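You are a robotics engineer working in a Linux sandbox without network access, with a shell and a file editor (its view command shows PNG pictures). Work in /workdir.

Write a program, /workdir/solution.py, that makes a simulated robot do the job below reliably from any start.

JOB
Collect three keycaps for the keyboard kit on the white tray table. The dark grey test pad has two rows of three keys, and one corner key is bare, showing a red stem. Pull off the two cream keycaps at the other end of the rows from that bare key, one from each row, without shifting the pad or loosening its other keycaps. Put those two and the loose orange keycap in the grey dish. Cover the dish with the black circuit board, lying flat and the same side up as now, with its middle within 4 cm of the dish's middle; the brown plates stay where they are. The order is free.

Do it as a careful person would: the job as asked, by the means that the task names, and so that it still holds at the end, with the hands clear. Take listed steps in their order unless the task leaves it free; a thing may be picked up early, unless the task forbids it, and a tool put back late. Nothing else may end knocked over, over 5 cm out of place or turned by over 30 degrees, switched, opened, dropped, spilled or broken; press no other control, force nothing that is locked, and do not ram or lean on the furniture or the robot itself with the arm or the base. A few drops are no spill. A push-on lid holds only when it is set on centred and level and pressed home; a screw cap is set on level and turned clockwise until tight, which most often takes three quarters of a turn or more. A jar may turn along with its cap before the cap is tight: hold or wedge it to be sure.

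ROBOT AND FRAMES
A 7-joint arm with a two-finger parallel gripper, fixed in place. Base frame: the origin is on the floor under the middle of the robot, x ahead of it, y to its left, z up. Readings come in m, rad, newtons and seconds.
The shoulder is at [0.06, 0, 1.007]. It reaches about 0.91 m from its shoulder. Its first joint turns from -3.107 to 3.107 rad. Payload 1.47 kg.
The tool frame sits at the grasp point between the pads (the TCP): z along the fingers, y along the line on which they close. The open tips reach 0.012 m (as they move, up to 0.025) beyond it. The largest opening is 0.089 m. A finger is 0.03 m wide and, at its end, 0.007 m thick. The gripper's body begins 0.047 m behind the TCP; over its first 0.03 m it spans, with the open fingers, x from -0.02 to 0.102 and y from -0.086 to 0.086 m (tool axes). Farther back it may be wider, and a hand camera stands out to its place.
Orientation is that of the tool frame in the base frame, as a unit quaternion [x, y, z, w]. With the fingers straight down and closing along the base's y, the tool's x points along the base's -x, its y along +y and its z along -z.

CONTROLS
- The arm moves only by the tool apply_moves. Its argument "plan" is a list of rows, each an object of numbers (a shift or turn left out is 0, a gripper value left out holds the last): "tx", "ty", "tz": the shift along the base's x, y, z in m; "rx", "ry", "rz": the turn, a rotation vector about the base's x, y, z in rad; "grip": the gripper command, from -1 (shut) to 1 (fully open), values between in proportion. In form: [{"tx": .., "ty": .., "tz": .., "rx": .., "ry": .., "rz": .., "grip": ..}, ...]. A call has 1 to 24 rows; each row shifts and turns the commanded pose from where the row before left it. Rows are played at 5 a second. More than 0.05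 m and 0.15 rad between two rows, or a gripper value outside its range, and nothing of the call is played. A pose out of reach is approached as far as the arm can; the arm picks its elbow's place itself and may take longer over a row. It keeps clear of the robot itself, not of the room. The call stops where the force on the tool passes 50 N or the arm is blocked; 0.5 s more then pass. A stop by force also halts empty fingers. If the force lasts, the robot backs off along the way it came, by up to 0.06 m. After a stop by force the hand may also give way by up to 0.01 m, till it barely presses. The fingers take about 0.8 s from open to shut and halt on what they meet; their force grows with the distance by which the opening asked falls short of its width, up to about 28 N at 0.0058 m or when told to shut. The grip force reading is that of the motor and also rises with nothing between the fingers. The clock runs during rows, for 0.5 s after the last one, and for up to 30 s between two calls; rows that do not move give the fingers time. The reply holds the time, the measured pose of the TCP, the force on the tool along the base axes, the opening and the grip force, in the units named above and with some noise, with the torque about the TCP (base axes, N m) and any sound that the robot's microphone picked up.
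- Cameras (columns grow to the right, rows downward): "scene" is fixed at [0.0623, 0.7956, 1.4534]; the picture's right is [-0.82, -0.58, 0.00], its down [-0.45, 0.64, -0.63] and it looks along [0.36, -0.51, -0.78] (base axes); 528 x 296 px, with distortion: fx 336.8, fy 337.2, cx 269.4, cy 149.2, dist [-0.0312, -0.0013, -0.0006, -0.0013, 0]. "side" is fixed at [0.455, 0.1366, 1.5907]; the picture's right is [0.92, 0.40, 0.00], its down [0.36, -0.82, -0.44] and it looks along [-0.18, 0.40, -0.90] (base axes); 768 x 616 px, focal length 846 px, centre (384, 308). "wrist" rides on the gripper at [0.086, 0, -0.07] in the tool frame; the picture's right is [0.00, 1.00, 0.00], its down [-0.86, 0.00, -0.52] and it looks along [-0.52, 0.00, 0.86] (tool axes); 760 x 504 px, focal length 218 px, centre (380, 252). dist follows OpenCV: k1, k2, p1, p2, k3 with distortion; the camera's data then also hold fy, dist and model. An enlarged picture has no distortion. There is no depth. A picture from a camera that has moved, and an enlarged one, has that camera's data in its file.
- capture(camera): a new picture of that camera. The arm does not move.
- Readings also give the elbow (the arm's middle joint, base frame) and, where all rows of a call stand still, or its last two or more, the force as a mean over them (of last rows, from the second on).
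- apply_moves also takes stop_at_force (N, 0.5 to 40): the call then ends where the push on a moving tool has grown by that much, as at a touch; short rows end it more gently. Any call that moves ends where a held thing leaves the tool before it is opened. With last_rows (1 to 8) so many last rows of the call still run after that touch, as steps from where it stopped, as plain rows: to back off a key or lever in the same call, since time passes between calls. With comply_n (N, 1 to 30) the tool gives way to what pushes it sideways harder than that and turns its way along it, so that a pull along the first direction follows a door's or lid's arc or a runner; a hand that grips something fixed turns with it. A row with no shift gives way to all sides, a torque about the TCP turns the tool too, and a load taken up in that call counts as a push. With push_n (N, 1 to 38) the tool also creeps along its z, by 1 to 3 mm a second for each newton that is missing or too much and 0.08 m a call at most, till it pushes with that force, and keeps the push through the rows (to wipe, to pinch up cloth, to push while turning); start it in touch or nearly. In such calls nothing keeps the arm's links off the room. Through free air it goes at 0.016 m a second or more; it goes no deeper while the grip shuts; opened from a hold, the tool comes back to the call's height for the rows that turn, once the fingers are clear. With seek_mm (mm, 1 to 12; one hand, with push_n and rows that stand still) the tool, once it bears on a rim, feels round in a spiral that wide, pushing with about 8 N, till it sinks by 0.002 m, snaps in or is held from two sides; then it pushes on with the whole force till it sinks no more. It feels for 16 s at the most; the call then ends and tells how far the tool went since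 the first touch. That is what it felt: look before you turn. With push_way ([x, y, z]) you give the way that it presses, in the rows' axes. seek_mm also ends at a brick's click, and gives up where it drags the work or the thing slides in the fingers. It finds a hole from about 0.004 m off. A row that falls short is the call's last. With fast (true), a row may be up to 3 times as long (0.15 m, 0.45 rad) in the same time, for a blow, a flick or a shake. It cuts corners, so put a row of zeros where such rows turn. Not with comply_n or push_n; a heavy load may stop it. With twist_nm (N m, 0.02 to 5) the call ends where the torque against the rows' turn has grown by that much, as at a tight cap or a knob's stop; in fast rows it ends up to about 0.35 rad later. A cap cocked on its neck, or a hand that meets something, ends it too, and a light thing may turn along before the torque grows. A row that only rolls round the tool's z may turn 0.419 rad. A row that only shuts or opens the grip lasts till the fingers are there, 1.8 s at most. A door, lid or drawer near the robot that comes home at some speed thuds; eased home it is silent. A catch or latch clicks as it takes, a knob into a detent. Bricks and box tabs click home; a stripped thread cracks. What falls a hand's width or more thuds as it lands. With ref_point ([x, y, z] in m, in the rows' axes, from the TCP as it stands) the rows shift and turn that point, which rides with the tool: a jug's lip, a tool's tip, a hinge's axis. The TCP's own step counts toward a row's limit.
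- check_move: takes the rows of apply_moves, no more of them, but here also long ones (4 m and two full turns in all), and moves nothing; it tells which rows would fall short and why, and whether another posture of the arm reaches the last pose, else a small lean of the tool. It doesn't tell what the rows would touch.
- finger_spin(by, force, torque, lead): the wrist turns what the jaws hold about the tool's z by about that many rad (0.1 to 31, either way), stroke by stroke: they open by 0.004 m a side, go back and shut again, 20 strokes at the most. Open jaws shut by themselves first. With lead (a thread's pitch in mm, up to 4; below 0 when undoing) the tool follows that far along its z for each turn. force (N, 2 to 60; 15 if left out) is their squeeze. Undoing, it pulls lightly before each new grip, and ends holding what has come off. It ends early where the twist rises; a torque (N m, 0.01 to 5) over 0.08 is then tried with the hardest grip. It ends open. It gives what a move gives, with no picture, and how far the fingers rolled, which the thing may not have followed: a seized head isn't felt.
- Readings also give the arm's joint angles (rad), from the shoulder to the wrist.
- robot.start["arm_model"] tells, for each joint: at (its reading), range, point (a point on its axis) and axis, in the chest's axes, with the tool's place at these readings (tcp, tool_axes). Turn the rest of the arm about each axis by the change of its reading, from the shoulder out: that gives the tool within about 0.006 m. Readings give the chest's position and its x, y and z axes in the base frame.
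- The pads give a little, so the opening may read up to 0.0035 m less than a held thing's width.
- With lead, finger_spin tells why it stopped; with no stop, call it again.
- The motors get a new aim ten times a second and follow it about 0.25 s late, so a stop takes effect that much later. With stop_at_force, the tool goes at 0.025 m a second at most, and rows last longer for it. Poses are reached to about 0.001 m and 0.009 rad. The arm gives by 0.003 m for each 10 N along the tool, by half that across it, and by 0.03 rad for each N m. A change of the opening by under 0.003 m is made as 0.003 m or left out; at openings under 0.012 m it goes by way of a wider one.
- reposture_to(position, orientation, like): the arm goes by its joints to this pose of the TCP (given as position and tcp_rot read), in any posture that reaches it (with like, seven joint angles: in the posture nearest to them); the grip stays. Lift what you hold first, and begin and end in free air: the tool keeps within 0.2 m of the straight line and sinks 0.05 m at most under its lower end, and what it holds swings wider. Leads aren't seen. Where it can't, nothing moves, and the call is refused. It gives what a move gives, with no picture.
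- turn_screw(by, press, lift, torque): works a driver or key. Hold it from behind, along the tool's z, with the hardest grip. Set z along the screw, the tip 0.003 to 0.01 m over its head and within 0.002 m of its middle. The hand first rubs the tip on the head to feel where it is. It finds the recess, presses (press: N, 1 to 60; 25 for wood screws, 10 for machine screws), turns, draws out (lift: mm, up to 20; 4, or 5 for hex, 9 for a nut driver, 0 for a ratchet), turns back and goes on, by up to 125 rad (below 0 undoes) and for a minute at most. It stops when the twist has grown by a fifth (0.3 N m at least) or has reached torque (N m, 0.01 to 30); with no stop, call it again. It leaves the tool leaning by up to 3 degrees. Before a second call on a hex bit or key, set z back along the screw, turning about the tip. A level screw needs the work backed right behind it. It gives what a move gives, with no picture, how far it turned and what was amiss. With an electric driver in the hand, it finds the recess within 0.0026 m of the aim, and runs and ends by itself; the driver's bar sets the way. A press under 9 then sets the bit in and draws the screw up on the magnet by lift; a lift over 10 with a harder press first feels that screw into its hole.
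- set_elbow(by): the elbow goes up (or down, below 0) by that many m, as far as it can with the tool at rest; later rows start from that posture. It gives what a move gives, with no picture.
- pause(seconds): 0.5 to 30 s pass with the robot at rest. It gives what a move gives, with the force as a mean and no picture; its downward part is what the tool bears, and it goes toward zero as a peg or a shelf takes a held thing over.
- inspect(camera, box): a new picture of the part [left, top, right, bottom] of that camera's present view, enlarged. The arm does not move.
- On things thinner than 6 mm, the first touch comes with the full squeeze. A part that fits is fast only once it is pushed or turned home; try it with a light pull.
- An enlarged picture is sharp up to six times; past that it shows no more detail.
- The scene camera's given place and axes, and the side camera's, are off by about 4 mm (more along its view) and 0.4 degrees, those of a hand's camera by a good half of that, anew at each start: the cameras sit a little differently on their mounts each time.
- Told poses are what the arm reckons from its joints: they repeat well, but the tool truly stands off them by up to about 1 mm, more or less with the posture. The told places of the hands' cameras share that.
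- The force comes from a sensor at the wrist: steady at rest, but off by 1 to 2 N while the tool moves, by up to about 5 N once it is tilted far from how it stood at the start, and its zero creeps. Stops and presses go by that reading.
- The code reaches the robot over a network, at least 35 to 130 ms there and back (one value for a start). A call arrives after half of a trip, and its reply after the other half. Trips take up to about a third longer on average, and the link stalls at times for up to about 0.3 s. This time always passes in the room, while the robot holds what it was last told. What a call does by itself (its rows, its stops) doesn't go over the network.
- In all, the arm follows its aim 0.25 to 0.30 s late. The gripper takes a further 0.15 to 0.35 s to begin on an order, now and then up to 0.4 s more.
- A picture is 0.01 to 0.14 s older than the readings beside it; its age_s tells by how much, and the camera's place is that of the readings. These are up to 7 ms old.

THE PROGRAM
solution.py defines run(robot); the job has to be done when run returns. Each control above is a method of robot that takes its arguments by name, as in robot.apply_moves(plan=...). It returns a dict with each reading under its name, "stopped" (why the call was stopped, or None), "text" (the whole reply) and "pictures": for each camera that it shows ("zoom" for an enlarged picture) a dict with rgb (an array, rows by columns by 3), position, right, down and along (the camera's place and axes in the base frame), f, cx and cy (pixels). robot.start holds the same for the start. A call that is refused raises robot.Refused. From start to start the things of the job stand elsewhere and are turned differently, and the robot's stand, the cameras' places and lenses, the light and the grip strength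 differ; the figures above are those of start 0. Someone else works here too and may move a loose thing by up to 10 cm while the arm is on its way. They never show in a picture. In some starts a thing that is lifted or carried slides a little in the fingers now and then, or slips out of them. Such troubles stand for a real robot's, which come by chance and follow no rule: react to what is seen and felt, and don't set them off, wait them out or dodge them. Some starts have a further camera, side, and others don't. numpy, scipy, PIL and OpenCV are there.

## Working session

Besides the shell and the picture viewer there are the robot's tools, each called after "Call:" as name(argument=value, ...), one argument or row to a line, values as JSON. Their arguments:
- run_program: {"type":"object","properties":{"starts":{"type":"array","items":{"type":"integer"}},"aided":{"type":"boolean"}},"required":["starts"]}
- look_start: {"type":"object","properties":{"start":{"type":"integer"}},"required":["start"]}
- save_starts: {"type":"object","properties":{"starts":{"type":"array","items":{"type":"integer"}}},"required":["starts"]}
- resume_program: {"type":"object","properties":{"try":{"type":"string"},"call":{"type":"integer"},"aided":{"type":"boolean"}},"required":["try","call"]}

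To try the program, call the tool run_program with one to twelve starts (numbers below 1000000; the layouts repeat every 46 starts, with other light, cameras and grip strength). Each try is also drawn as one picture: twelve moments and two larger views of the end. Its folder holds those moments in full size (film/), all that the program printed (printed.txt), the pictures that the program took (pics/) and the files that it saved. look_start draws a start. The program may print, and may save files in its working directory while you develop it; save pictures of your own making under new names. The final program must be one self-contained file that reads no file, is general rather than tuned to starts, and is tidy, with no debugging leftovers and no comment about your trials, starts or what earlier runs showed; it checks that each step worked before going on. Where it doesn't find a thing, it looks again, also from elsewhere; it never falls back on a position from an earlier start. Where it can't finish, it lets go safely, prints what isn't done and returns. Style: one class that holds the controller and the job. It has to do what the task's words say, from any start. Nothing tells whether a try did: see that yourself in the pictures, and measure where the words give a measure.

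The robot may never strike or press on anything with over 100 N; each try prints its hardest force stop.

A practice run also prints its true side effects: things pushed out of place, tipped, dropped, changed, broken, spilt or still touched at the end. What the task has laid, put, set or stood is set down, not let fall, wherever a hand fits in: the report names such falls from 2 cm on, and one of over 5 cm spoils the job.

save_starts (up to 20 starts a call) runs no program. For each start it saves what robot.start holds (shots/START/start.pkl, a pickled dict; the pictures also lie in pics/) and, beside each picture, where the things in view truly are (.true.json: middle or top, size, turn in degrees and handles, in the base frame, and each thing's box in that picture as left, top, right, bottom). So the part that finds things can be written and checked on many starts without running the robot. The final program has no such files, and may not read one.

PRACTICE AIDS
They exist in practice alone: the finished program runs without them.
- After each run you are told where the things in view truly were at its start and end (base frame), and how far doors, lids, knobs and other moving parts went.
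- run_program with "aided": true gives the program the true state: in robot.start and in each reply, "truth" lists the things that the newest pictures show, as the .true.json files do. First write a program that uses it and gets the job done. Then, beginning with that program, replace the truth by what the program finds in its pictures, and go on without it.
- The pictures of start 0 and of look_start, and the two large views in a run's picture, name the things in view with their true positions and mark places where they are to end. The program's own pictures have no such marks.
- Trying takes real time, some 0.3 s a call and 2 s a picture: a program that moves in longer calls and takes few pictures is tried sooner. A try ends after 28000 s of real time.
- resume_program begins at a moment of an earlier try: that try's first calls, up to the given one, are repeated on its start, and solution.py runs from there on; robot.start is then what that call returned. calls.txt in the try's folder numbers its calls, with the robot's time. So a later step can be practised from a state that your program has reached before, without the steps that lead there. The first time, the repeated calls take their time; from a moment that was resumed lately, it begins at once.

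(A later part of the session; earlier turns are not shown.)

```bash
cd /workdir; ls; ls dev runs; wc -l dev/*.py; sed -n 1,330p dev/sol.py
```

```text
__pycache__
dev
pics
runs
shots
solution.py
start0
dev:
base.py
build.sh
collect.py
common.py
dat.py
fix.pkl
hook.py
m.png
m2.png
m3.png
mont.py
o.png
off.py
side0.png
side1.png
side2.png
sol.py
vis.py

runs:
004_start2
005_start2
006_start2
007_start2
008_start0
008_start26
008_start30
008_start33
008_start37
008_start41
008_start42
008_start43
008_start45
008_start47
008_start7
008_start8
009_start0
010_start26
010_start30
010_start33
010_start37
010_start41
010_start42
010_start43
010_start45
010_start47
010_start7
010_start8
011_start2
012_start2
   43 dev/base.py
   60 dev/collect.py
   21 dev/common.py
   15 dev/dat.py
   46 dev/hook.py
    7 dev/mont.py
    7 dev/off.py
 1045 dev/sol.py
  141 dev/vis.py
 1385 total
"""Collect three keycaps in the grey dish and cover the dish with the circuit board."""
import cv2
import numpy as np
from scipy.ndimage import gaussian_filter1d
from scipy.optimize import least_squares, minimize
from scipy.spatial.transform import Rotation

UP = np.array([0.0, 0.0, 1.0])
FINGERS_DOWN = Rotation.from_quat([0, 1, 0, 0])
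FULL_OPENING = 0.0888
FINGER_WIDTH, FINGER_THICKNESS = 0.030, 0.007

# Shapes in metres, each in its own frame. Heights count from the tray's floor.
TRAY_HALF, TRAY_RIM_WIDTH, TRAY_RIM_HEIGHT = np.array([0.190, 0.245]), 0.012, 0.015
DISH_HALF, DISH_WALL, DISH_HEIGHT, DISH_FLOOR = np.array([0.0565, 0.0465]), 0.007, 0.018, 0.004
BOARD_WIDTH, BOARD_THICKNESS, BOARD_HEIGHT = 0.076, 0.0016, 0.0076
BOARD_OUTLINE = np.array([
    (93.3, -38), (93.3, -20.3), (89, -20.3), (89, -0.5), (79.8, -0.5), (79.8, 18.3), (51, 18.3),
    (51, 38), (-66, 38), (-66, 18.8), (-51.7, 11.5), (-51.7, -0.3), (-79.5, -0.3),
    (-79.5, -19.5), (-93.3, -19.5), (-93.3, -38)]) / 1000
PLATES_HALF = np.array([0.095, 0.043])
CAP_WIDTH, CAP_TOP_WIDTH, CAP_HEIGHT = 0.018, 0.0136, 0.009

# The pad's frame lies amid the key tops, with x along the rows towards the bare key.
KEY_PITCH, KEY_HEIGHT, PAD_HEIGHT = 0.01905, 0.0135, 0.0165
PAD_HALF, PAD_MIDDLE = np.array([0.05, 0.05]), np.array([0.0, 0.0255, 0.0])
CAPPED_KEYS = np.array([(-1, 0.5), (-1, -0.5), (0, 0.5), (0, -0.5), (1, 0.5)]) * KEY_PITCH
BARE_KEY = np.array([1, -0.5]) * KEY_PITCH


class KeycapJob:
    """The controller, the vision and the steps of the job."""

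    def __init__(self, robot):
        self.robot = robot
        self.reading = robot.start
        wrist = self.as_view(robot.start["pictures"]["wrist"])
        self.mount = (self.rotation.inv().apply(wrist["position"] - self.position),
                      self.rotation.inv().as_matrix() @ self.view_axes(wrist))
        self.lens = {key: wrist[key] for key in ("f", "cx", "cy")}
        self.picture_size = wrist["rgb"].shape[1::-1]
        self.camera_fix = np.zeros(6)
        self.level = None
        self.tray = self.plates = self.board = self.dish = self.pad = None
        self.in_dish = []

    # ------------------------------------------------------------------ geometry

    @staticmethod
    def wrap(angle, period=2 * np.pi):
        return (angle + period / 2) % period - period / 2

    @staticmethod
    def yawed(angle):
        cos, sin = np.cos(angle), np.sin(angle)
        return np.array([[cos, -sin, 0], [sin, cos, 0], [0, 0, 1]])

    @staticmethod
    def yaw_of(axes):
        return np.arctan2(axes[1, 0], axes[0, 0])

    @staticmethod
    def tilt_of(axes):
        return np.arccos(np.clip(axes[2, 2], -1, 1))

    @staticmethod
    def lifted(points, height=0.0):
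        """Plane points with a third coordinate."""
        points = np.asarray(points, float)[..., :2]
        return np.concatenate([points, np.full(points.shape[:-1] + (1,), height)], -1)

    @staticmethod
    def rounded_box(half, radius):
        corners = []
        for quarter, sign in enumerate([(1, 1), (-1, 1), (-1, -1), (1, -1)]):
            angle = (quarter + np.linspace(0, 1, 4)) * np.pi / 2
            corners.append((half - radius) * sign + radius * np.c_[np.cos(angle), np.sin(angle)])
        return np.vstack(corners)

    @staticmethod
    def along_outline(outline, spacing):
        """Evenly spread points of an anticlockwise polygon and their outward normals."""
        points, normals = [], []
        for start, end in zip(outline, np.roll(outline, -1, 0)):
            side, length = end - start, np.linalg.norm(end - start)
            count = max(1, round(length / spacing))
            points.append(start + (np.arange(count)[:, None] + 0.5) / count * side)
            normals.append(np.tile([side[1] / length, -side[0] / length], (count, 1)))
        return np.vstack(points), np.vstack(normals)

    @staticmethod
    def box_distance(points, pose, half):
        """Distance from a rectangle as seen from above, negative inside it."""
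        beyond = np.abs((points[..., :2] - pose[0][:2]) @ pose[1][:2, :2]) - half
        return np.linalg.norm(np.maximum(beyond, 0), axis=-1) + np.minimum(beyond.max(-1), 0)

    @staticmethod
    def grid(middle, half, spacing, axes=np.eye(3)):
        steps = np.arange(-round(half / spacing), round(half / spacing) + 1) * spacing
        return middle + steps[None, :, None] * axes[:, 0] + steps[:, None, None] * axes[:, 1]

    @staticmethod
    def tip_reach(opening):
        """How far the fingertips stand beyond the TCP; they swing on links."""
        return np.sqrt(0.055 ** 2 - (opening / 2 - 0.009) ** 2) - 0.030039

    # -------------------------------------------------------------------- motion

    @property
    def position(self):
        return np.array(self.reading["position"])

    @property
    def rotation(self):
        return Rotation.from_quat(self.reading["tcp_rot"])

    @property
    def opening(self):
        return self.reading["gripper_width"]

    @property
    def heading(self):
        return self.yaw_of((self.rotation * FINGERS_DOWN.inv()).as_matrix())

    @property
    def tips(self):
        return self.position + self.rotation.apply(UP) * self.tip_reach(self.opening)

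    @staticmethod
    def tool(axes):
        """Fingers down on a frame and closing along its y; the camera is on its -x side."""
        return Rotation.from_matrix(axes) * FINGERS_DOWN

    @staticmethod
    def row(shift=(0, 0, 0), turn=(0, 0, 0)):
        return dict(zip(("tx", "ty", "tz", "rx", "ry", "rz"), map(float, (*shift, *turn))))

    def play(self, rows, **options):
        """Play any number of rows. Returns why they were stopped, or None."""
        for first in range(0, len(rows), 24):
            self.reading = self.robot.apply_moves(plan=rows[first:first + 24], **options)
            if self.reading["stopped"]:
                break
        return self.reading["stopped"]

    def set_opening(self, opening):
        command = float(np.clip(2 * opening / FULL_OPENING - 1, -1, 1))
        self.play([{"grip": command}, self.row()])

    def force(self):
        """The mean force on the resting tool."""
        self.reading = self.robot.pause(seconds=0.5)
        return np.array(self.reading["mean force"])

    def overreach(self, position, margin=0.008):
        """How far a place lies beyond what the arm reaches with the fingers down."""
        shoulder = self.shoulder()
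        rise = position[2] + 0.247 - shoulder[2]
        reach = np.sqrt(max((0.6488 - margin) ** 2 - rise ** 2, 0)) + 0.076
        return np.linalg.norm(position[:2] - shoulder[:2]) - reach

    def shoulder(self):
        return np.array(self.robot.start["chest position"]) + [0.06, 0, 0]

    def within_reach(self, position):
        outward = self.lifted(position - self.shoulder())
        return position - outward / np.linalg.norm(outward) * max(self.overreach(position, 0.02), 0)

    def wrist_turn(self, position, heading):
        """The turn to a heading that keeps the last joint in its range, and what it costs."""
        before, after = (np.arctan2(*(place - self.shoulder())[1::-1])
                         for place in (self.position, position))
        joint = self.reading["joint angles"][6] + self.wrap(after - before)
        turns = self.wrap(heading - self.heading) + 2 * np.pi * np.arange(-1, 2)
        costs = np.abs(turns) + 60 * np.maximum(np.abs(joint - turns) - 2.85, 0)
        return turns[np.argmin(costs)], costs.min()

    def easiest(self, position, axes, count=2):
        """Of a frame's equivalent turns about its z, the one the wrist takes most easily."""
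        choices = [axes @ self.yawed(2 * np.pi * k / count) for k in range(count)]
        return min(choices, key=lambda choice: self.wrist_turn(position, self.yaw_of(choice))[1])

    def move(self, position, rotation=None, step=0.04, tolerance=0.003):
        """Go straight to a pose through free air. Returns whether it was reached."""
        rotation = self.rotation if rotation is None else rotation
        heading = self.yaw_of((rotation * FINGERS_DOWN.inv()).as_matrix())
        for attempt in range(4):
            shift, change = position - self.position, rotation * self.rotation.inv()
            if np.linalg.norm(shift) < tolerance and change.magnitude() < 4 * tolerance:
                return True
            turn = (self.wrist_turn(position, heading)[0] if change.magnitude() > 0.05
                    else self.wrap(heading - self.heading))
            lean = (Rotation.from_rotvec(-turn * UP) * change).as_rotvec()
            count = int(max(np.linalg.norm(shift) / step,
                            (abs(turn) + np.linalg.norm(lean)) / 0.14)) + 1
            path = [Rotation.from_rotvec(turn * part * UP) * Rotation.from_rotvec(lean * part)
                    for part in np.linspace(0, 1, count + 1)]
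            self.play([self.row(shift / count, (after * before.inv()).as_rotvec())
                       for before, after in zip(path, path[1:])] + [self.row()])
        return (np.linalg.norm(position - self.position) < 0.004
                and (rotation * self.rotation.inv()).magnitude() < 0.04)

    def travel(self, position, rotation):
        """Go to a pose with an empty hand: up first, and over everything on the tray."""
        height = max(self.level + 0.085, position[2])
        if self.position[2] < self.level + 0.08:
            self.move(self.within_reach(self.lifted(self.position, self.level + 0.085)))
        arrived = self.move(self.within_reach(self.lifted(position, height)), rotation)
        return self.move(position, rotation) if position[2] < height else arrived

    def feel(self, direction, distance, step, force=3.0):
        """Advance until something is touched. Returns whether it was."""
        goal = self.position @ direction + distance
        for attempt in range(4):
            left = goal - self.position @ direction
            if left < step:
                break
            count = int(np.ceil(left / step))
            stop = self.play([self.row(direction * left / count)] * count, stop_at_force=force)
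            if not stop:
                break
            if "left the tool" not in stop:
                return True
        return False

    def touch_down(self, surface, normal=UP, doubt=0.004):
        """Lower the tips onto a surface. Returns how far above it they met something."""
        if not self.feel(-normal, (self.tips - surface) @ normal - doubt, 0.002):
            self.feel(-normal, 2 * doubt + 0.001, 0.0006)
        return (self.tips - surface) @ normal

    # ------------------------------------------------------------------ pictures

    @staticmethod
    def as_view(picture):
        view = {key: np.array(value) if isinstance(value, (list, tuple)) else value
                for key, value in picture.items()}
        view["clear"] = np.ones(view["rgb"].shape[:2], np.uint8)
        return view

    @staticmethod
    def view_axes(view):
        return np.array([view["right"], view["down"], view["along"]]).T

    def corrected(self, view, fix):
        """A view with its camera shifted and turned, in the camera's own axes."""
        axes = self.view_axes(view)
        right, down, along = (axes @ Rotation.from_rotvec(fix[3:]).as_matrix()).T
        return dict(view, position=view["position"] + axes @ fix[:3],
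                    right=right, down=down, along=along)

    def project(self, view, points):
        local = (points - view["position"]) @ self.view_axes(view)
        x, y = np.moveaxis(local[..., :2] / np.maximum(local[..., 2:], 0.005), -1, 0)
        if view.get("dist") is not None:
            k1, k2, p1, p2, k3 = view["dist"]
            square = np.minimum(x * x + y * y, 2.0)
            gain = 1 + k1 * square + k2 * square ** 2 + k3 * square ** 3
            x, y = (x * gain + 2 * p1 * x * y + p2 * (square + 2 * x * x),
                    y * gain + 2 * p2 * x * y + p1 * (square + 2 * y * y))
        return np.stack([view["f"] * x + view["cx"], view.get("fy", view["f"]) * y + view["cy"]], -1)

    def onto_plane(self, view, pixels, pose):
        """Where the rays through pixels of an undistorted view meet a frame's xy plane."""
        rays = self.lifted((pixels - [view["cx"], view["cy"]]) / view["f"], 1.0)
        rays, eye = rays @ self.view_axes(view).T @ pose[1], (view["position"] - pose[0]) @ pose[1]
        return eye[..., :2] - rays[..., :2] * eye[..., 2:] / rays[..., 2:]

    def sample(self, view, points):
        """The colours at a table of points, and which of the points the view shows."""
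        image = view["rgb"].astype(np.float32)
        pixels = (self.project(view, points) - 0.5).astype(np.float32)
        stride = np.median(np.linalg.norm(np.diff(pixels, axis=1), axis=-1))
        if stride > 1.3:
            image = cv2.GaussianBlur(image, (0, 0), 0.4 * min(stride, 4))
        return (cv2.remap(image, pixels, None, cv2.INTER_LINEAR, borderMode=cv2.BORDER_REPLICATE),
                cv2.remap(view["clear"], pixels, None, cv2.INTER_NEAREST) > 0)

    def hide(self, view, points):
        """Mark the part of a view behind a convex body as not seen."""
        pixels = np.clip(self.project(view, points), -20000, 20000).astype(np.int32)
        cv2.fillConvexPoly(view["clear"], cv2.convexHull(pixels), 0)

    def look(self, point=None, radius=None):
        """A wrist picture, enlarged around a point if one is given, with the hand masked."""
        picture = None
        if point is not None:
            right, down, along = (self.rotation.as_matrix() @ self.mount[1]).T
            camera = dict(self.lens, right=right, down=down, along=along,
                          position=self.position + self.rotation.apply(self.mount[0]))
            box = self.zoom_box(camera, point, radius, self.picture_size)
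            if box:
                picture = self.robot.inspect(camera="wrist", box=box)["pictures"]["zoom"]
        picture = picture or self.robot.capture(camera="wrist")["pictures"]["wrist"]
        view = self.corrected(self.as_view(picture), self.camera_fix)
        inner, tip = self.opening / 2 - 0.004, self.tip_reach(self.opening) + 0.004
        for side in (1, -1):
            finger = [(x, side * y, z) for x in (-0.019, 0.019) for y, z in (
                (inner, tip), (inner + 0.016, tip), (inner, -0.047), (inner + 0.045, -0.03))]
            self.hide(view, self.position + self.rotation.apply(finger))
        body = [(x, y, z) for x, z in ((0.038, -0.047), (-0.02, -0.08)) for y in (-0.3, 0.3)]
        self.hide(view, self.position + self.rotation.apply(body))
        return view

    def zoom_box(self, camera, point, radius, size):
        pixels = self.project(camera, point + self.lifted(self.rounded_box(np.full(2, radius), radius)))
        low, high = np.clip(pixels.min(0), 0, size), np.clip(pixels.max(0), 0, size)
        return [int(value) for value in (*low, *high)] if (high - low).min() > 30 else None

    def fixed_views(self, point, radius):
        """Enlarged pictures of a place from whichever fixed cameras the room has."""
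        for name, picture in self.robot.start["pictures"].items():
            if name != "wrist":
                camera = self.as_view(picture)
                box = self.zoom_box(camera, point, radius, camera["rgb"].shape[1::-1])
                if box:
                    yield self.as_view(self.robot.inspect(camera=name, box=box)["pictures"]["zoom"])

    def view_from_above(self, point, height, radius, axes=None):
        """Go over a point and look at it from between straight above and the camera's axis."""
        axes = self.yawed(self.heading) if axes is None else axes
        axes = self.easiest(point, axes, 2)
        self.travel(self.within_reach(point + 0.035 * axes[:, 0] + height * UP), self.tool(axes))
        return self.look(point, radius)

    def surveys(self):
        """Wide pictures of the tray, each from another place."""
        middle, axes = self.tray
        near = np.sign((self.shoulder() - middle) @ axes[:, 1]) * axes[:, 1]
        axes = self.easiest(middle, axes)
```

```bash
cd /workdir; sed -n 330,700p dev/sol.py
```

```text
        axes = self.easiest(middle, axes)
        for across, nearer, height, turn in ((0.02, 0.12, 0.24, 0), (0.12, 0.08, 0.2, 0),
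                                             (-0.02, 0.1, 0.24, np.pi), (0, -0.05, 0.18, np.pi / 2)):
            place = self.lifted(middle + across * axes[:, 0] + nearer * near, self.level + height)
            self.travel(self.within_reach(place), self.tool(axes @ self.yawed(turn)))
            yield self.look()

    # ------------------------------------------------------------------ outlines

    def match_outline(self, view, outline, middle, half, spacing, yaws, channel, sign, least_seen=0.75):
        """Search a level square for an outline. Returns its score and pose.

        The sign is 1 for a shape darker than its ground, -1 for a lighter one, 0 for either.
        """
        points, normals = self.along_outline(outline, spacing / 2)
        radius = int(np.linalg.norm(outline, axis=1).max() / spacing) + 2
        places = self.grid(middle, half + radius * spacing, spacing)
        image, seen = self.sample(view, places)
        shade = cv2.GaussianBlur(np.log(image[..., channel] + 10), (0, 0), 0.7)
        slope = (cv2.Sobel(shade, -1, 1, 0) + 1j * cv2.Sobel(shade, -1, 0, 1)) / 8
        slope /= np.hypot(np.abs(slope), 0.1 if sign else 0.02)
        seen = cv2.erode(seen.astype(np.float32), np.ones((5, 5), np.uint8))
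        slope = (slope * sign if sign else slope ** 2) * seen
        fields = [slope.real.astype(np.float32), slope.imag.astype(np.float32), seen]
        best = (-1.0, None)
        for yaw in yaws:
            axes = self.yawed(yaw)
            columns, rows = (np.round(points @ axes[:2, :2].T / spacing).astype(int) + radius).T
            facing = (normals @ [1, 1j] * np.exp(1j * yaw)) ** (1 if sign else 2)
            sums = []
            for field, weights in zip(fields, (facing.real, facing.imag, 1.0)):
                kernel = np.zeros((2 * radius + 1,) * 2, np.float32)
                np.add.at(kernel, (rows, columns), weights / len(points))
                sums.append(cv2.matchTemplate(field, kernel, cv2.TM_CCORR))
            scores = (sums[0] + sums[1]) / np.maximum(sums[2], least_seen)
            row, column = np.unravel_index(np.argmax(scores), scores.shape)
            if scores[row, column] > best[0]:
                best = (float(scores[row, column]), (places[row + radius, column + radius], axes))
        return best

    def find_edges(self, view, pose, points, normals, reach, channel, sign, thickness):
        """The sharpest step across an outline near each of its points, as pixels."""
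        middle, axes = pose
        pixel = np.linalg.norm(middle - view["position"]) / view["f"]
        offsets = np.linspace(-reach, reach, 41)
        facing = ((((view["position"] - middle) @ axes)[:2] - points) * normals).sum(1) > 0
        points = np.c_[points, -thickness * facing]
        across = self.lifted(normals)
        image, seen = self.sample(
            view, middle + (points[:, None] + offsets[:, None] * across[:, None]) @ axes.T)
        shade = sign * image[..., channel]
        blur = max(1.0, 0.7 * pixel / (offsets[1] - offsets[0]))
        slope = gaussian_filter1d(shade, blur, axis=1, order=1)
        relative = slope / (gaussian_filter1d(image[..., channel], blur, axis=1) + 10) ** 1.3
        peak = np.argmax((relative * np.exp(-0.5 * (offsets / reach) ** 2))[:, 3:-3], 1) + 3
        index, around = np.arange(len(points)), peak[:, None] + np.arange(-3, 4)
        weights = np.maximum(slope[index[:, None], around], 1e-6) ** 2
        found = points + across * ((weights * offsets[around]).sum(1) / weights.sum(1))[:, None]
        outer, inner = (image[index, np.clip(peak + k, 0, 40), channel] + 10 for k in (8, -8))
        good = seen.all(1) & ((outer / inner) ** sign > 1.2)
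        pixels = self.project(view, middle + found[good] @ axes.T)
        return pixels, points[good], normals[good], seen.all(1).sum()

    def fit_outline(self, views, outline, pose, channel, sign, thickness, freedom):
        """Fit a pose to the edges in views, given how freely it may shift and turn.

        Returns the share of the visible outline that agrees, and the pose.
        """
        points, normals = self.along_outline(outline, 0.003)
        pixel = np.linalg.norm(pose[0] - views[0]["position"]) / views[0]["f"]
        for reach in np.maximum([0.008, 0.004, 0.002, 0.002], 2.5 * pixel):
            edges = [self.find_edges(view, pose, points, normals, reach, channel, sign, thickness)
                     for view in views]
            if sum(len(edge[0]) for edge in edges) < 20:
                return 0.0, pose

            def moved(change):
                return pose[0] + change[:3], Rotation.from_rotvec(change[3:]).as_matrix() @ pose[1]

            def misfit(change):
                middle, axes = moved(change)
                gaps = []
                for view, (pixels, model, across, _) in zip(views, edges):
                    planes = (middle + model[:, 2:] * axes[:, 2], axes)
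                    gaps.append(((self.onto_plane(view, pixels, planes) - model[:, :2]) * across).sum(1))
                return np.r_[np.concatenate(gaps) / (0.15 * reach), change / freedom]

            fit = least_squares(misfit, np.zeros(6), loss="cauchy", x_scale=[0.001] * 3 + [0.01] * 3)
            pose = moved(fit.x)
        return (np.abs(fit.fun[:-6]) < 2.5).sum() / sum(edge[3] for edge in edges), pose

    # ------------------------------------------------------ tray, board and dish

    def spot_board(self, view, middle, half, spacing, heights):
        """The board's rough pose in a view, searched at several heights, and its score."""
        return max((self.match_outline(view, BOARD_OUTLINE, self.lifted(middle, height), half, spacing,
                                       np.radians(np.arange(0, 360, 6)), 0, 1) for height in heights),
                   key=lambda match: match[0])

    def fit_board(self, views, pose, may_tilt=False):
        tilt = 1.0 if may_tilt else 1e-5
        return self.fit_outline(views, BOARD_OUTLINE, pose, 0, 1, BOARD_THICKNESS,
                                np.array([1, 1, 0.05, tilt, tilt, 1]))

    def board_sightings(self):
        """Places that may hold the board: first by the start pictures, then all round."""
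        heights = self.position[2] - np.array([0.31, 0.25, 0.19])
        matches = [self.spot_board(self.as_view(picture), self.shoulder(), 0.8, 0.005, heights)
                   for picture in self.robot.start["pictures"].values()]
        for score, pose in sorted(matches, key=lambda match: -match[0]):
            if score > 0.65:
                yield pose[0]
        start = np.arctan2(*(self.position - self.shoulder())[1::-1])
        for turn in (0, 0.6, 1.2, 0.3, -0.6, -1.2):
            yield self.lifted(self.shoulder() + 0.45 * self.yawed(start + turn)[:, 0], heights[1])

    def find_tray(self):
        """Find the board, and from it the tray and the height of its floor."""
        height = self.position[2]
        for place in self.board_sightings():
            self.move(self.within_reach(self.lifted(place, height)))
            view = self.look()
            score, pose = self.spot_board(view, place, 0.25, 0.004, place[2] + np.arange(-0.06, 0.07, 0.02))
            if score < 0.7:
                continue
            close = self.look(pose[0], 0.13)
            for _ in range(2):
                agreement, pose = self.fit_board([close], pose)
            if agreement < 0.7:
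                continue
            self.board = self.plates = pose
            self.level = pose[0][2] - BOARD_HEIGHT
            if self.spot_tray(view):
                return True
        return False

    def spot_tray(self, view):
        outline = self.rounded_box(TRAY_HALF, 0.012)
        score, pose = self.match_outline(view, outline, self.lifted(self.board[0], self.level + TRAY_RIM_HEIGHT),
                                         0.2, 0.004, np.radians(np.arange(0, 180, 2)), 2, -1, 0.6)
        if score > 0.45:
            self.tray = pose
        return score > 0.45

    def fit_tray(self, view):
        """Set the tray's rim right where a view shows it."""
        agreement, pose = self.fit_outline([view], self.rounded_box(TRAY_HALF, 0.012), self.tray, 2, -1, 0.0,
                                           np.array([0.003, 0.003, 1e-6, 1e-5, 1e-5, 0.002]))
        if agreement > 0.5:
            self.tray = pose

    def spot_dish(self, view, middle, half, least_seen=0.75):
        """The pose of the dish's rim near a place in a view, or None."""
        score, pose = self.match_outline(
            view, self.rounded_box(DISH_HALF, 0.01), self.lifted(middle, self.level + DISH_HEIGHT), half, 0.0015,
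            np.radians(np.arange(0, 180, 3)), 1, 0, least_seen)
        return pose if score > 0.6 else None

    def find_dish(self):
        """Find the dish with a free hand. Returns a close view of it, or None."""
        for wide in self.surveys() if self.dish is None else [None]:
            if wide is not None:
                self.dish = self.spot_dish(wide, self.tray[0], 0.2)
            if self.dish is not None:
                view = self.view_from_above(self.dish[0], 0.11, 0.11)
                self.dish = self.spot_dish(view, self.dish[0], 0.05)
                if self.dish is not None:
                    return view
                if wide is None:
                    return self.find_dish()
        return None

    def track_dish(self, mask=None):
        """Find the dish again without leaving the place, as when something is held.

        Returns how far it lies from where it was last seen, or None if no camera shows it.
        """
        before, view = self.dish[0], self.look()
        if mask is not None:
            self.hide(view, mask)
        pose = self.spot_dish(view, before, 0.12, 0.45)
        if pose is None:
            sightings = (self.spot_dish(fixed, before, 0.13, 0.6) for fixed in self.fixed_views(before, 0.2))
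            pose = next((found for found in sightings if found is not None), None)
        if pose is None:
            return None
        turn = self.wrap(self.yaw_of(pose[1]) - self.yaw_of(self.dish[1]), np.pi)
        self.dish = pose[0], self.dish[1] @ self.yawed(turn)
        return np.linalg.norm(pose[0] - before) + 0.05 * abs(turn)

    # ------------------------------------------------------------------- the pad

    @staticmethod
    def redness(image):
        red, green, blue = np.moveaxis(np.log(image + 6), -1, 0)
        return red - np.maximum(green, blue) - 0.8 * np.abs(green - blue)

    def spot_pad(self, view):
        """The pad's rough pose in a wide view, from a red stem beside light caps on a dark case."""
        spacing = 0.001
        places = self.grid(self.lifted(self.tray[0], self.level + PAD_HEIGHT + KEY_HEIGHT), 0.28, spacing)
        image, seen = self.sample(view, places)
        seen &= self.box_distance(places, self.tray, TRAY_HALF) < 0.02
        red = cv2.GaussianBlur(self.redness(image), (0, 0), 1.2) * seen
        shade = np.log(cv2.blur(image.mean(2), (7, 7)) + 10)
        case = np.array([(x, 0.028) for x in np.arange(-0.03, 0.031, 0.01)]
                        + [(x, y) for x in (-0.036, 0.036) for y in np.arange(-0.01, 0.03, 0.01)])
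        turns = np.array([self.yawed(yaw) for yaw in np.radians(np.arange(0, 360, 3))])
        layout = np.einsum("aij,nj->ani", turns[:, :2, :2], np.vstack([CAPPED_KEYS, case]) - BARE_KEY)
        best = (1.0, None)
        for row, column in np.argwhere((red == cv2.dilate(red, np.ones((9, 9)))) & (red > 0.25)):
            for nudge in self.grid(np.zeros(3), 0.002, 0.002).reshape(-1, 3):
                index = np.round((layout + nudge[:2]) / spacing).astype(int) + (column, row)
                index = np.clip(index, 0, len(shade) - 1)
                caps, dark = np.split(shade[index[..., 1], index[..., 0]], [len(CAPPED_KEYS)], 1)
                scores = ((caps.min(1) + caps.mean(1)) / 2 - np.percentile(dark, 80, axis=1)
                          + min(red[row, column], 0.5))
                if scores.max() > best[0]:
                    axes = turns[np.argmax(scores)]
                    best = (scores.max(), (places[row, column] + nudge - axes @ self.lifted(BARE_KEY), axes))
        return best[1]

    def find_legends(self, view, keys):
        """The pixels of the digits on the given keys, or None unless all are seen."""
        spacing = 0.00015
        places = self.grid(self.pad[0], 0.042, spacing, self.pad[1])
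        image, seen = self.sample(view, places)
        shade = cv2.GaussianBlur(image.mean(2), (0, 0), 1.0)
        paper = cv2.morphologyEx(shade, cv2.MORPH_CLOSE, cv2.getStructuringElement(cv2.MORPH_ELLIPSE, (17, 17)))
        ink = 1 - shade / (paper + 1)
        count, labels, stats, _ = cv2.connectedComponentsWithStats((ink > 0.22).astype(np.uint8))
        light, digits = np.percentile(paper, 90), []
        for label in range(1, count):
            width, height = stats[label, 2:4] * spacing
            if 0.0025 < width < 0.008 and 0.0045 < height < 0.009 and stats[label, 4] * spacing ** 2 > 4e-6:
                blot = cv2.dilate((labels == label).astype(np.uint8), np.ones((5, 5), np.uint8)) > 0
                ground = paper[blot]
                if ground.min() > 0.6 * ground.max() and ground.mean() > 0.45 * light and seen[blot].all():
                    digits.append(np.average(places[blot], 0, np.maximum(ink[blot] - 0.08, 0)))
        if len(digits) < len(keys):
            return None
        offsets = ((np.array(digits) - self.pad[0]) @ self.pad[1])[:, None, :2] - keys
        gaps = min((np.linalg.norm(offsets - shift, axis=2) for shift in offsets.reshape(-1, 2)),
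                   key=lambda gaps: gaps.min(0).sum())
        return self.project(view, np.array(digits)[gaps.argmin(0)]) if gaps.min(0).max() < 0.005 else None

    def fit_pad(self, sightings, keys):
        """Fit the pad's pose together with the wrist camera's true place on its mount.

        Returns the mean misfit of the digits, the pose and the change to the camera.
        """
        def moved(change):
            return self.pad[0] + change[6:9], Rotation.from_rotvec(change[9:]).as_matrix() @ self.pad[1]

        def misfit(change):
            gaps = [self.onto_plane(self.corrected(view, change[:6]), pixels, moved(change)) - keys
                    for view, pixels in sightings]
            return np.r_[np.ravel(gaps) / 0.0002, (self.camera_fix + change[:6]) / ([0.002] * 3 + [0.004] * 3)]

        fit = least_squares(misfit, np.zeros(12), x_scale=0.001)
        return 0.0002 * np.sqrt(np.mean(fit.fun[:-6] ** 2)), moved(fit.x), fit.x[:6]

    def measure_pad(self):
        """Look at the keys from three sides; this also calibrates the wrist camera."""
        middle, yaw = self.pad[0], self.yaw_of(self.pad[1])
        side = min((1, -1), key=lambda side: self.wrist_turn(middle, yaw + side * np.pi / 2)[1]
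                   + 9 * self.crosses_stop(middle, yaw, side * np.pi))
        sightings = []
        for turn, height in ((np.pi, 0.12), (np.pi, 0.06), (np.pi / 2, 0.06), (0, 0.06)):
            self.travel(self.within_reach(middle + height * UP), self.tool(self.yawed(yaw + side * turn)))
            view = self.look(middle, 0.05)
            pixels = self.find_legends(view, CAPPED_KEYS)
            if pixels is not None:
                sightings.append((view, pixels))
        if len(sightings) < 3:
            return False
        misfit, pose, change = self.fit_pad(sightings, CAPPED_KEYS)
        if misfit > 0.0008:
            return False
        self.pad = pose
        self.camera_fix = self.camera_fix + change
        return True

    def crosses_stop(self, position, heading, turn):
        """Whether the last joint would meet its stop in a turn that starts at a heading."""
        joint = self.wrap(np.arctan2(*(position - self.shoulder())[1::-1]) - heading - np.pi)
        return abs(joint - turn) > np.pi

    def bare_stems(self):
        """For each of the two end keys, whether its red stem shows."""
        view = self.view_from_above(self.pad[0], 0.09, 0.06, self.pad[1])
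        bare = []
        for key in CAPPED_KEYS[:2]:
            image, _ = self.sample(view, self.grid(self.pad[0] + self.pad[1] @ self.lifted(key, -0.006),
                                                   0.007, 0.0005, self.pad[1]))
            bare.append((self.redness(image) > 0.35).sum() * 0.0005 ** 2 > 10e-6)
        return bare

    def straddle_end_keys(self):
        """Stand the fingertips on the pad's case, one on each side of the two end caps."""
        axes = self.pad[1]
        normal, wide = axes[:, 2], 0.047

        def place(height):
            return self.pad[0] + axes @ [-KEY_PITCH - 0.008, 0, height + self.tip_reach(wide)]

        self.set_opening(wide)
        if not self.move(place(0.015), self.tool(axes), tolerance=0.0007):
            return False
        view = self.look(self.pad[0], 0.05)
        pixels = self.find_legends(view, CAPPED_KEYS)
        if pixels is None or np.abs(self.onto_plane(view, pixels, self.pad) - CAPPED_KEYS).max() > 0.0025:
            return False
        self.move(place(-0.002), self.tool(axes), step=0.006, tolerance=0.0005)
        self.set_opening(0.042)
        error = self.touch_down(self.pad[0] - KEY_HEIGHT * normal, normal, 0.007)
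        if abs(error) > 0.0075:
            return False
        self.pad = self.pad[0] + error * UP, axes
        self.camera_fix[:3] += error * UP @ self.rotation.as_matrix() @ self.mount[1]
        corners = self.pad_case()[0] + self.lifted(self.rounded_box(PAD_HALF, 0.004), -PAD_HEIGHT) @ axes.T
        self.level = corners[:, 2].min()
        return True

    def lever_caps(self, press):
        """Rock the gripped caps off their stems about the tips' outer corners, which pin the pad."""
        along, across, normal = self.pad[1].T
        rest = self.resting_force
        pivot = np.array([FINGER_WIDTH / 2 - 0.001, 0, self.tip_reach(0.037)])
        step = np.radians(2)
        for angle in [0, 0] + [step] * 10:
            lacking = press - (self.force() - rest) @ normal
            arm, turn = self.rotation.apply(pivot), -angle * across
            shift = (arm - Rotation.from_rotvec(turn).apply(arm) + 0.007 * angle * along
                     - np.clip(0.0003 * lacking, -0.001, 0.002) * normal)
            self.play([self.row(shift, turn)])
        for _ in range(4):
            self.play([self.row(0.002 * normal)])
            if (self.force() - rest) @ normal < -1.5:
                return False
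        return True

    def pull_end_caps(self, press):
        """Pull the two end caps. Returns whether they hang in the fingers, clear of the pad."""
        self.resting_force = self.force()
        if not self.straddle_end_keys():
            return False
        start, rotation = self.position, self.rotation
        self.set_opening(0.028)
        if not 0.033 < self.opening < 0.0395:
            self.set_opening(0.047)
            return False
        if not self.lever_caps(press):
            self.move(start, rotation, step=0.001)
            self.set_opening(0.047)
            return False
        self.move(self.position + 0.008 * self.pad[1][:, 2], step=0.005)
        self.move(self.lifted(self.position, self.carry_height() + self.tip_reach(self.opening)),
                  self.tool(self.yawed(self.heading)), step=0.005)
        return self.opening > 0.031

    def carry_height(self):
        """A height for the fingertips just above the keys."""
        corners = self.pad[0] + self.lifted(CAPPED_KEYS * 1.5) @ self.pad[1].T
        return corners[:, 2].max() + 0.005

    # ---------------------------------------------------------------- loose caps

    @staticmethod
    def orangeness(image):
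        red, green, blue = np.moveaxis(np.log(image + 8), -1, 0)
```

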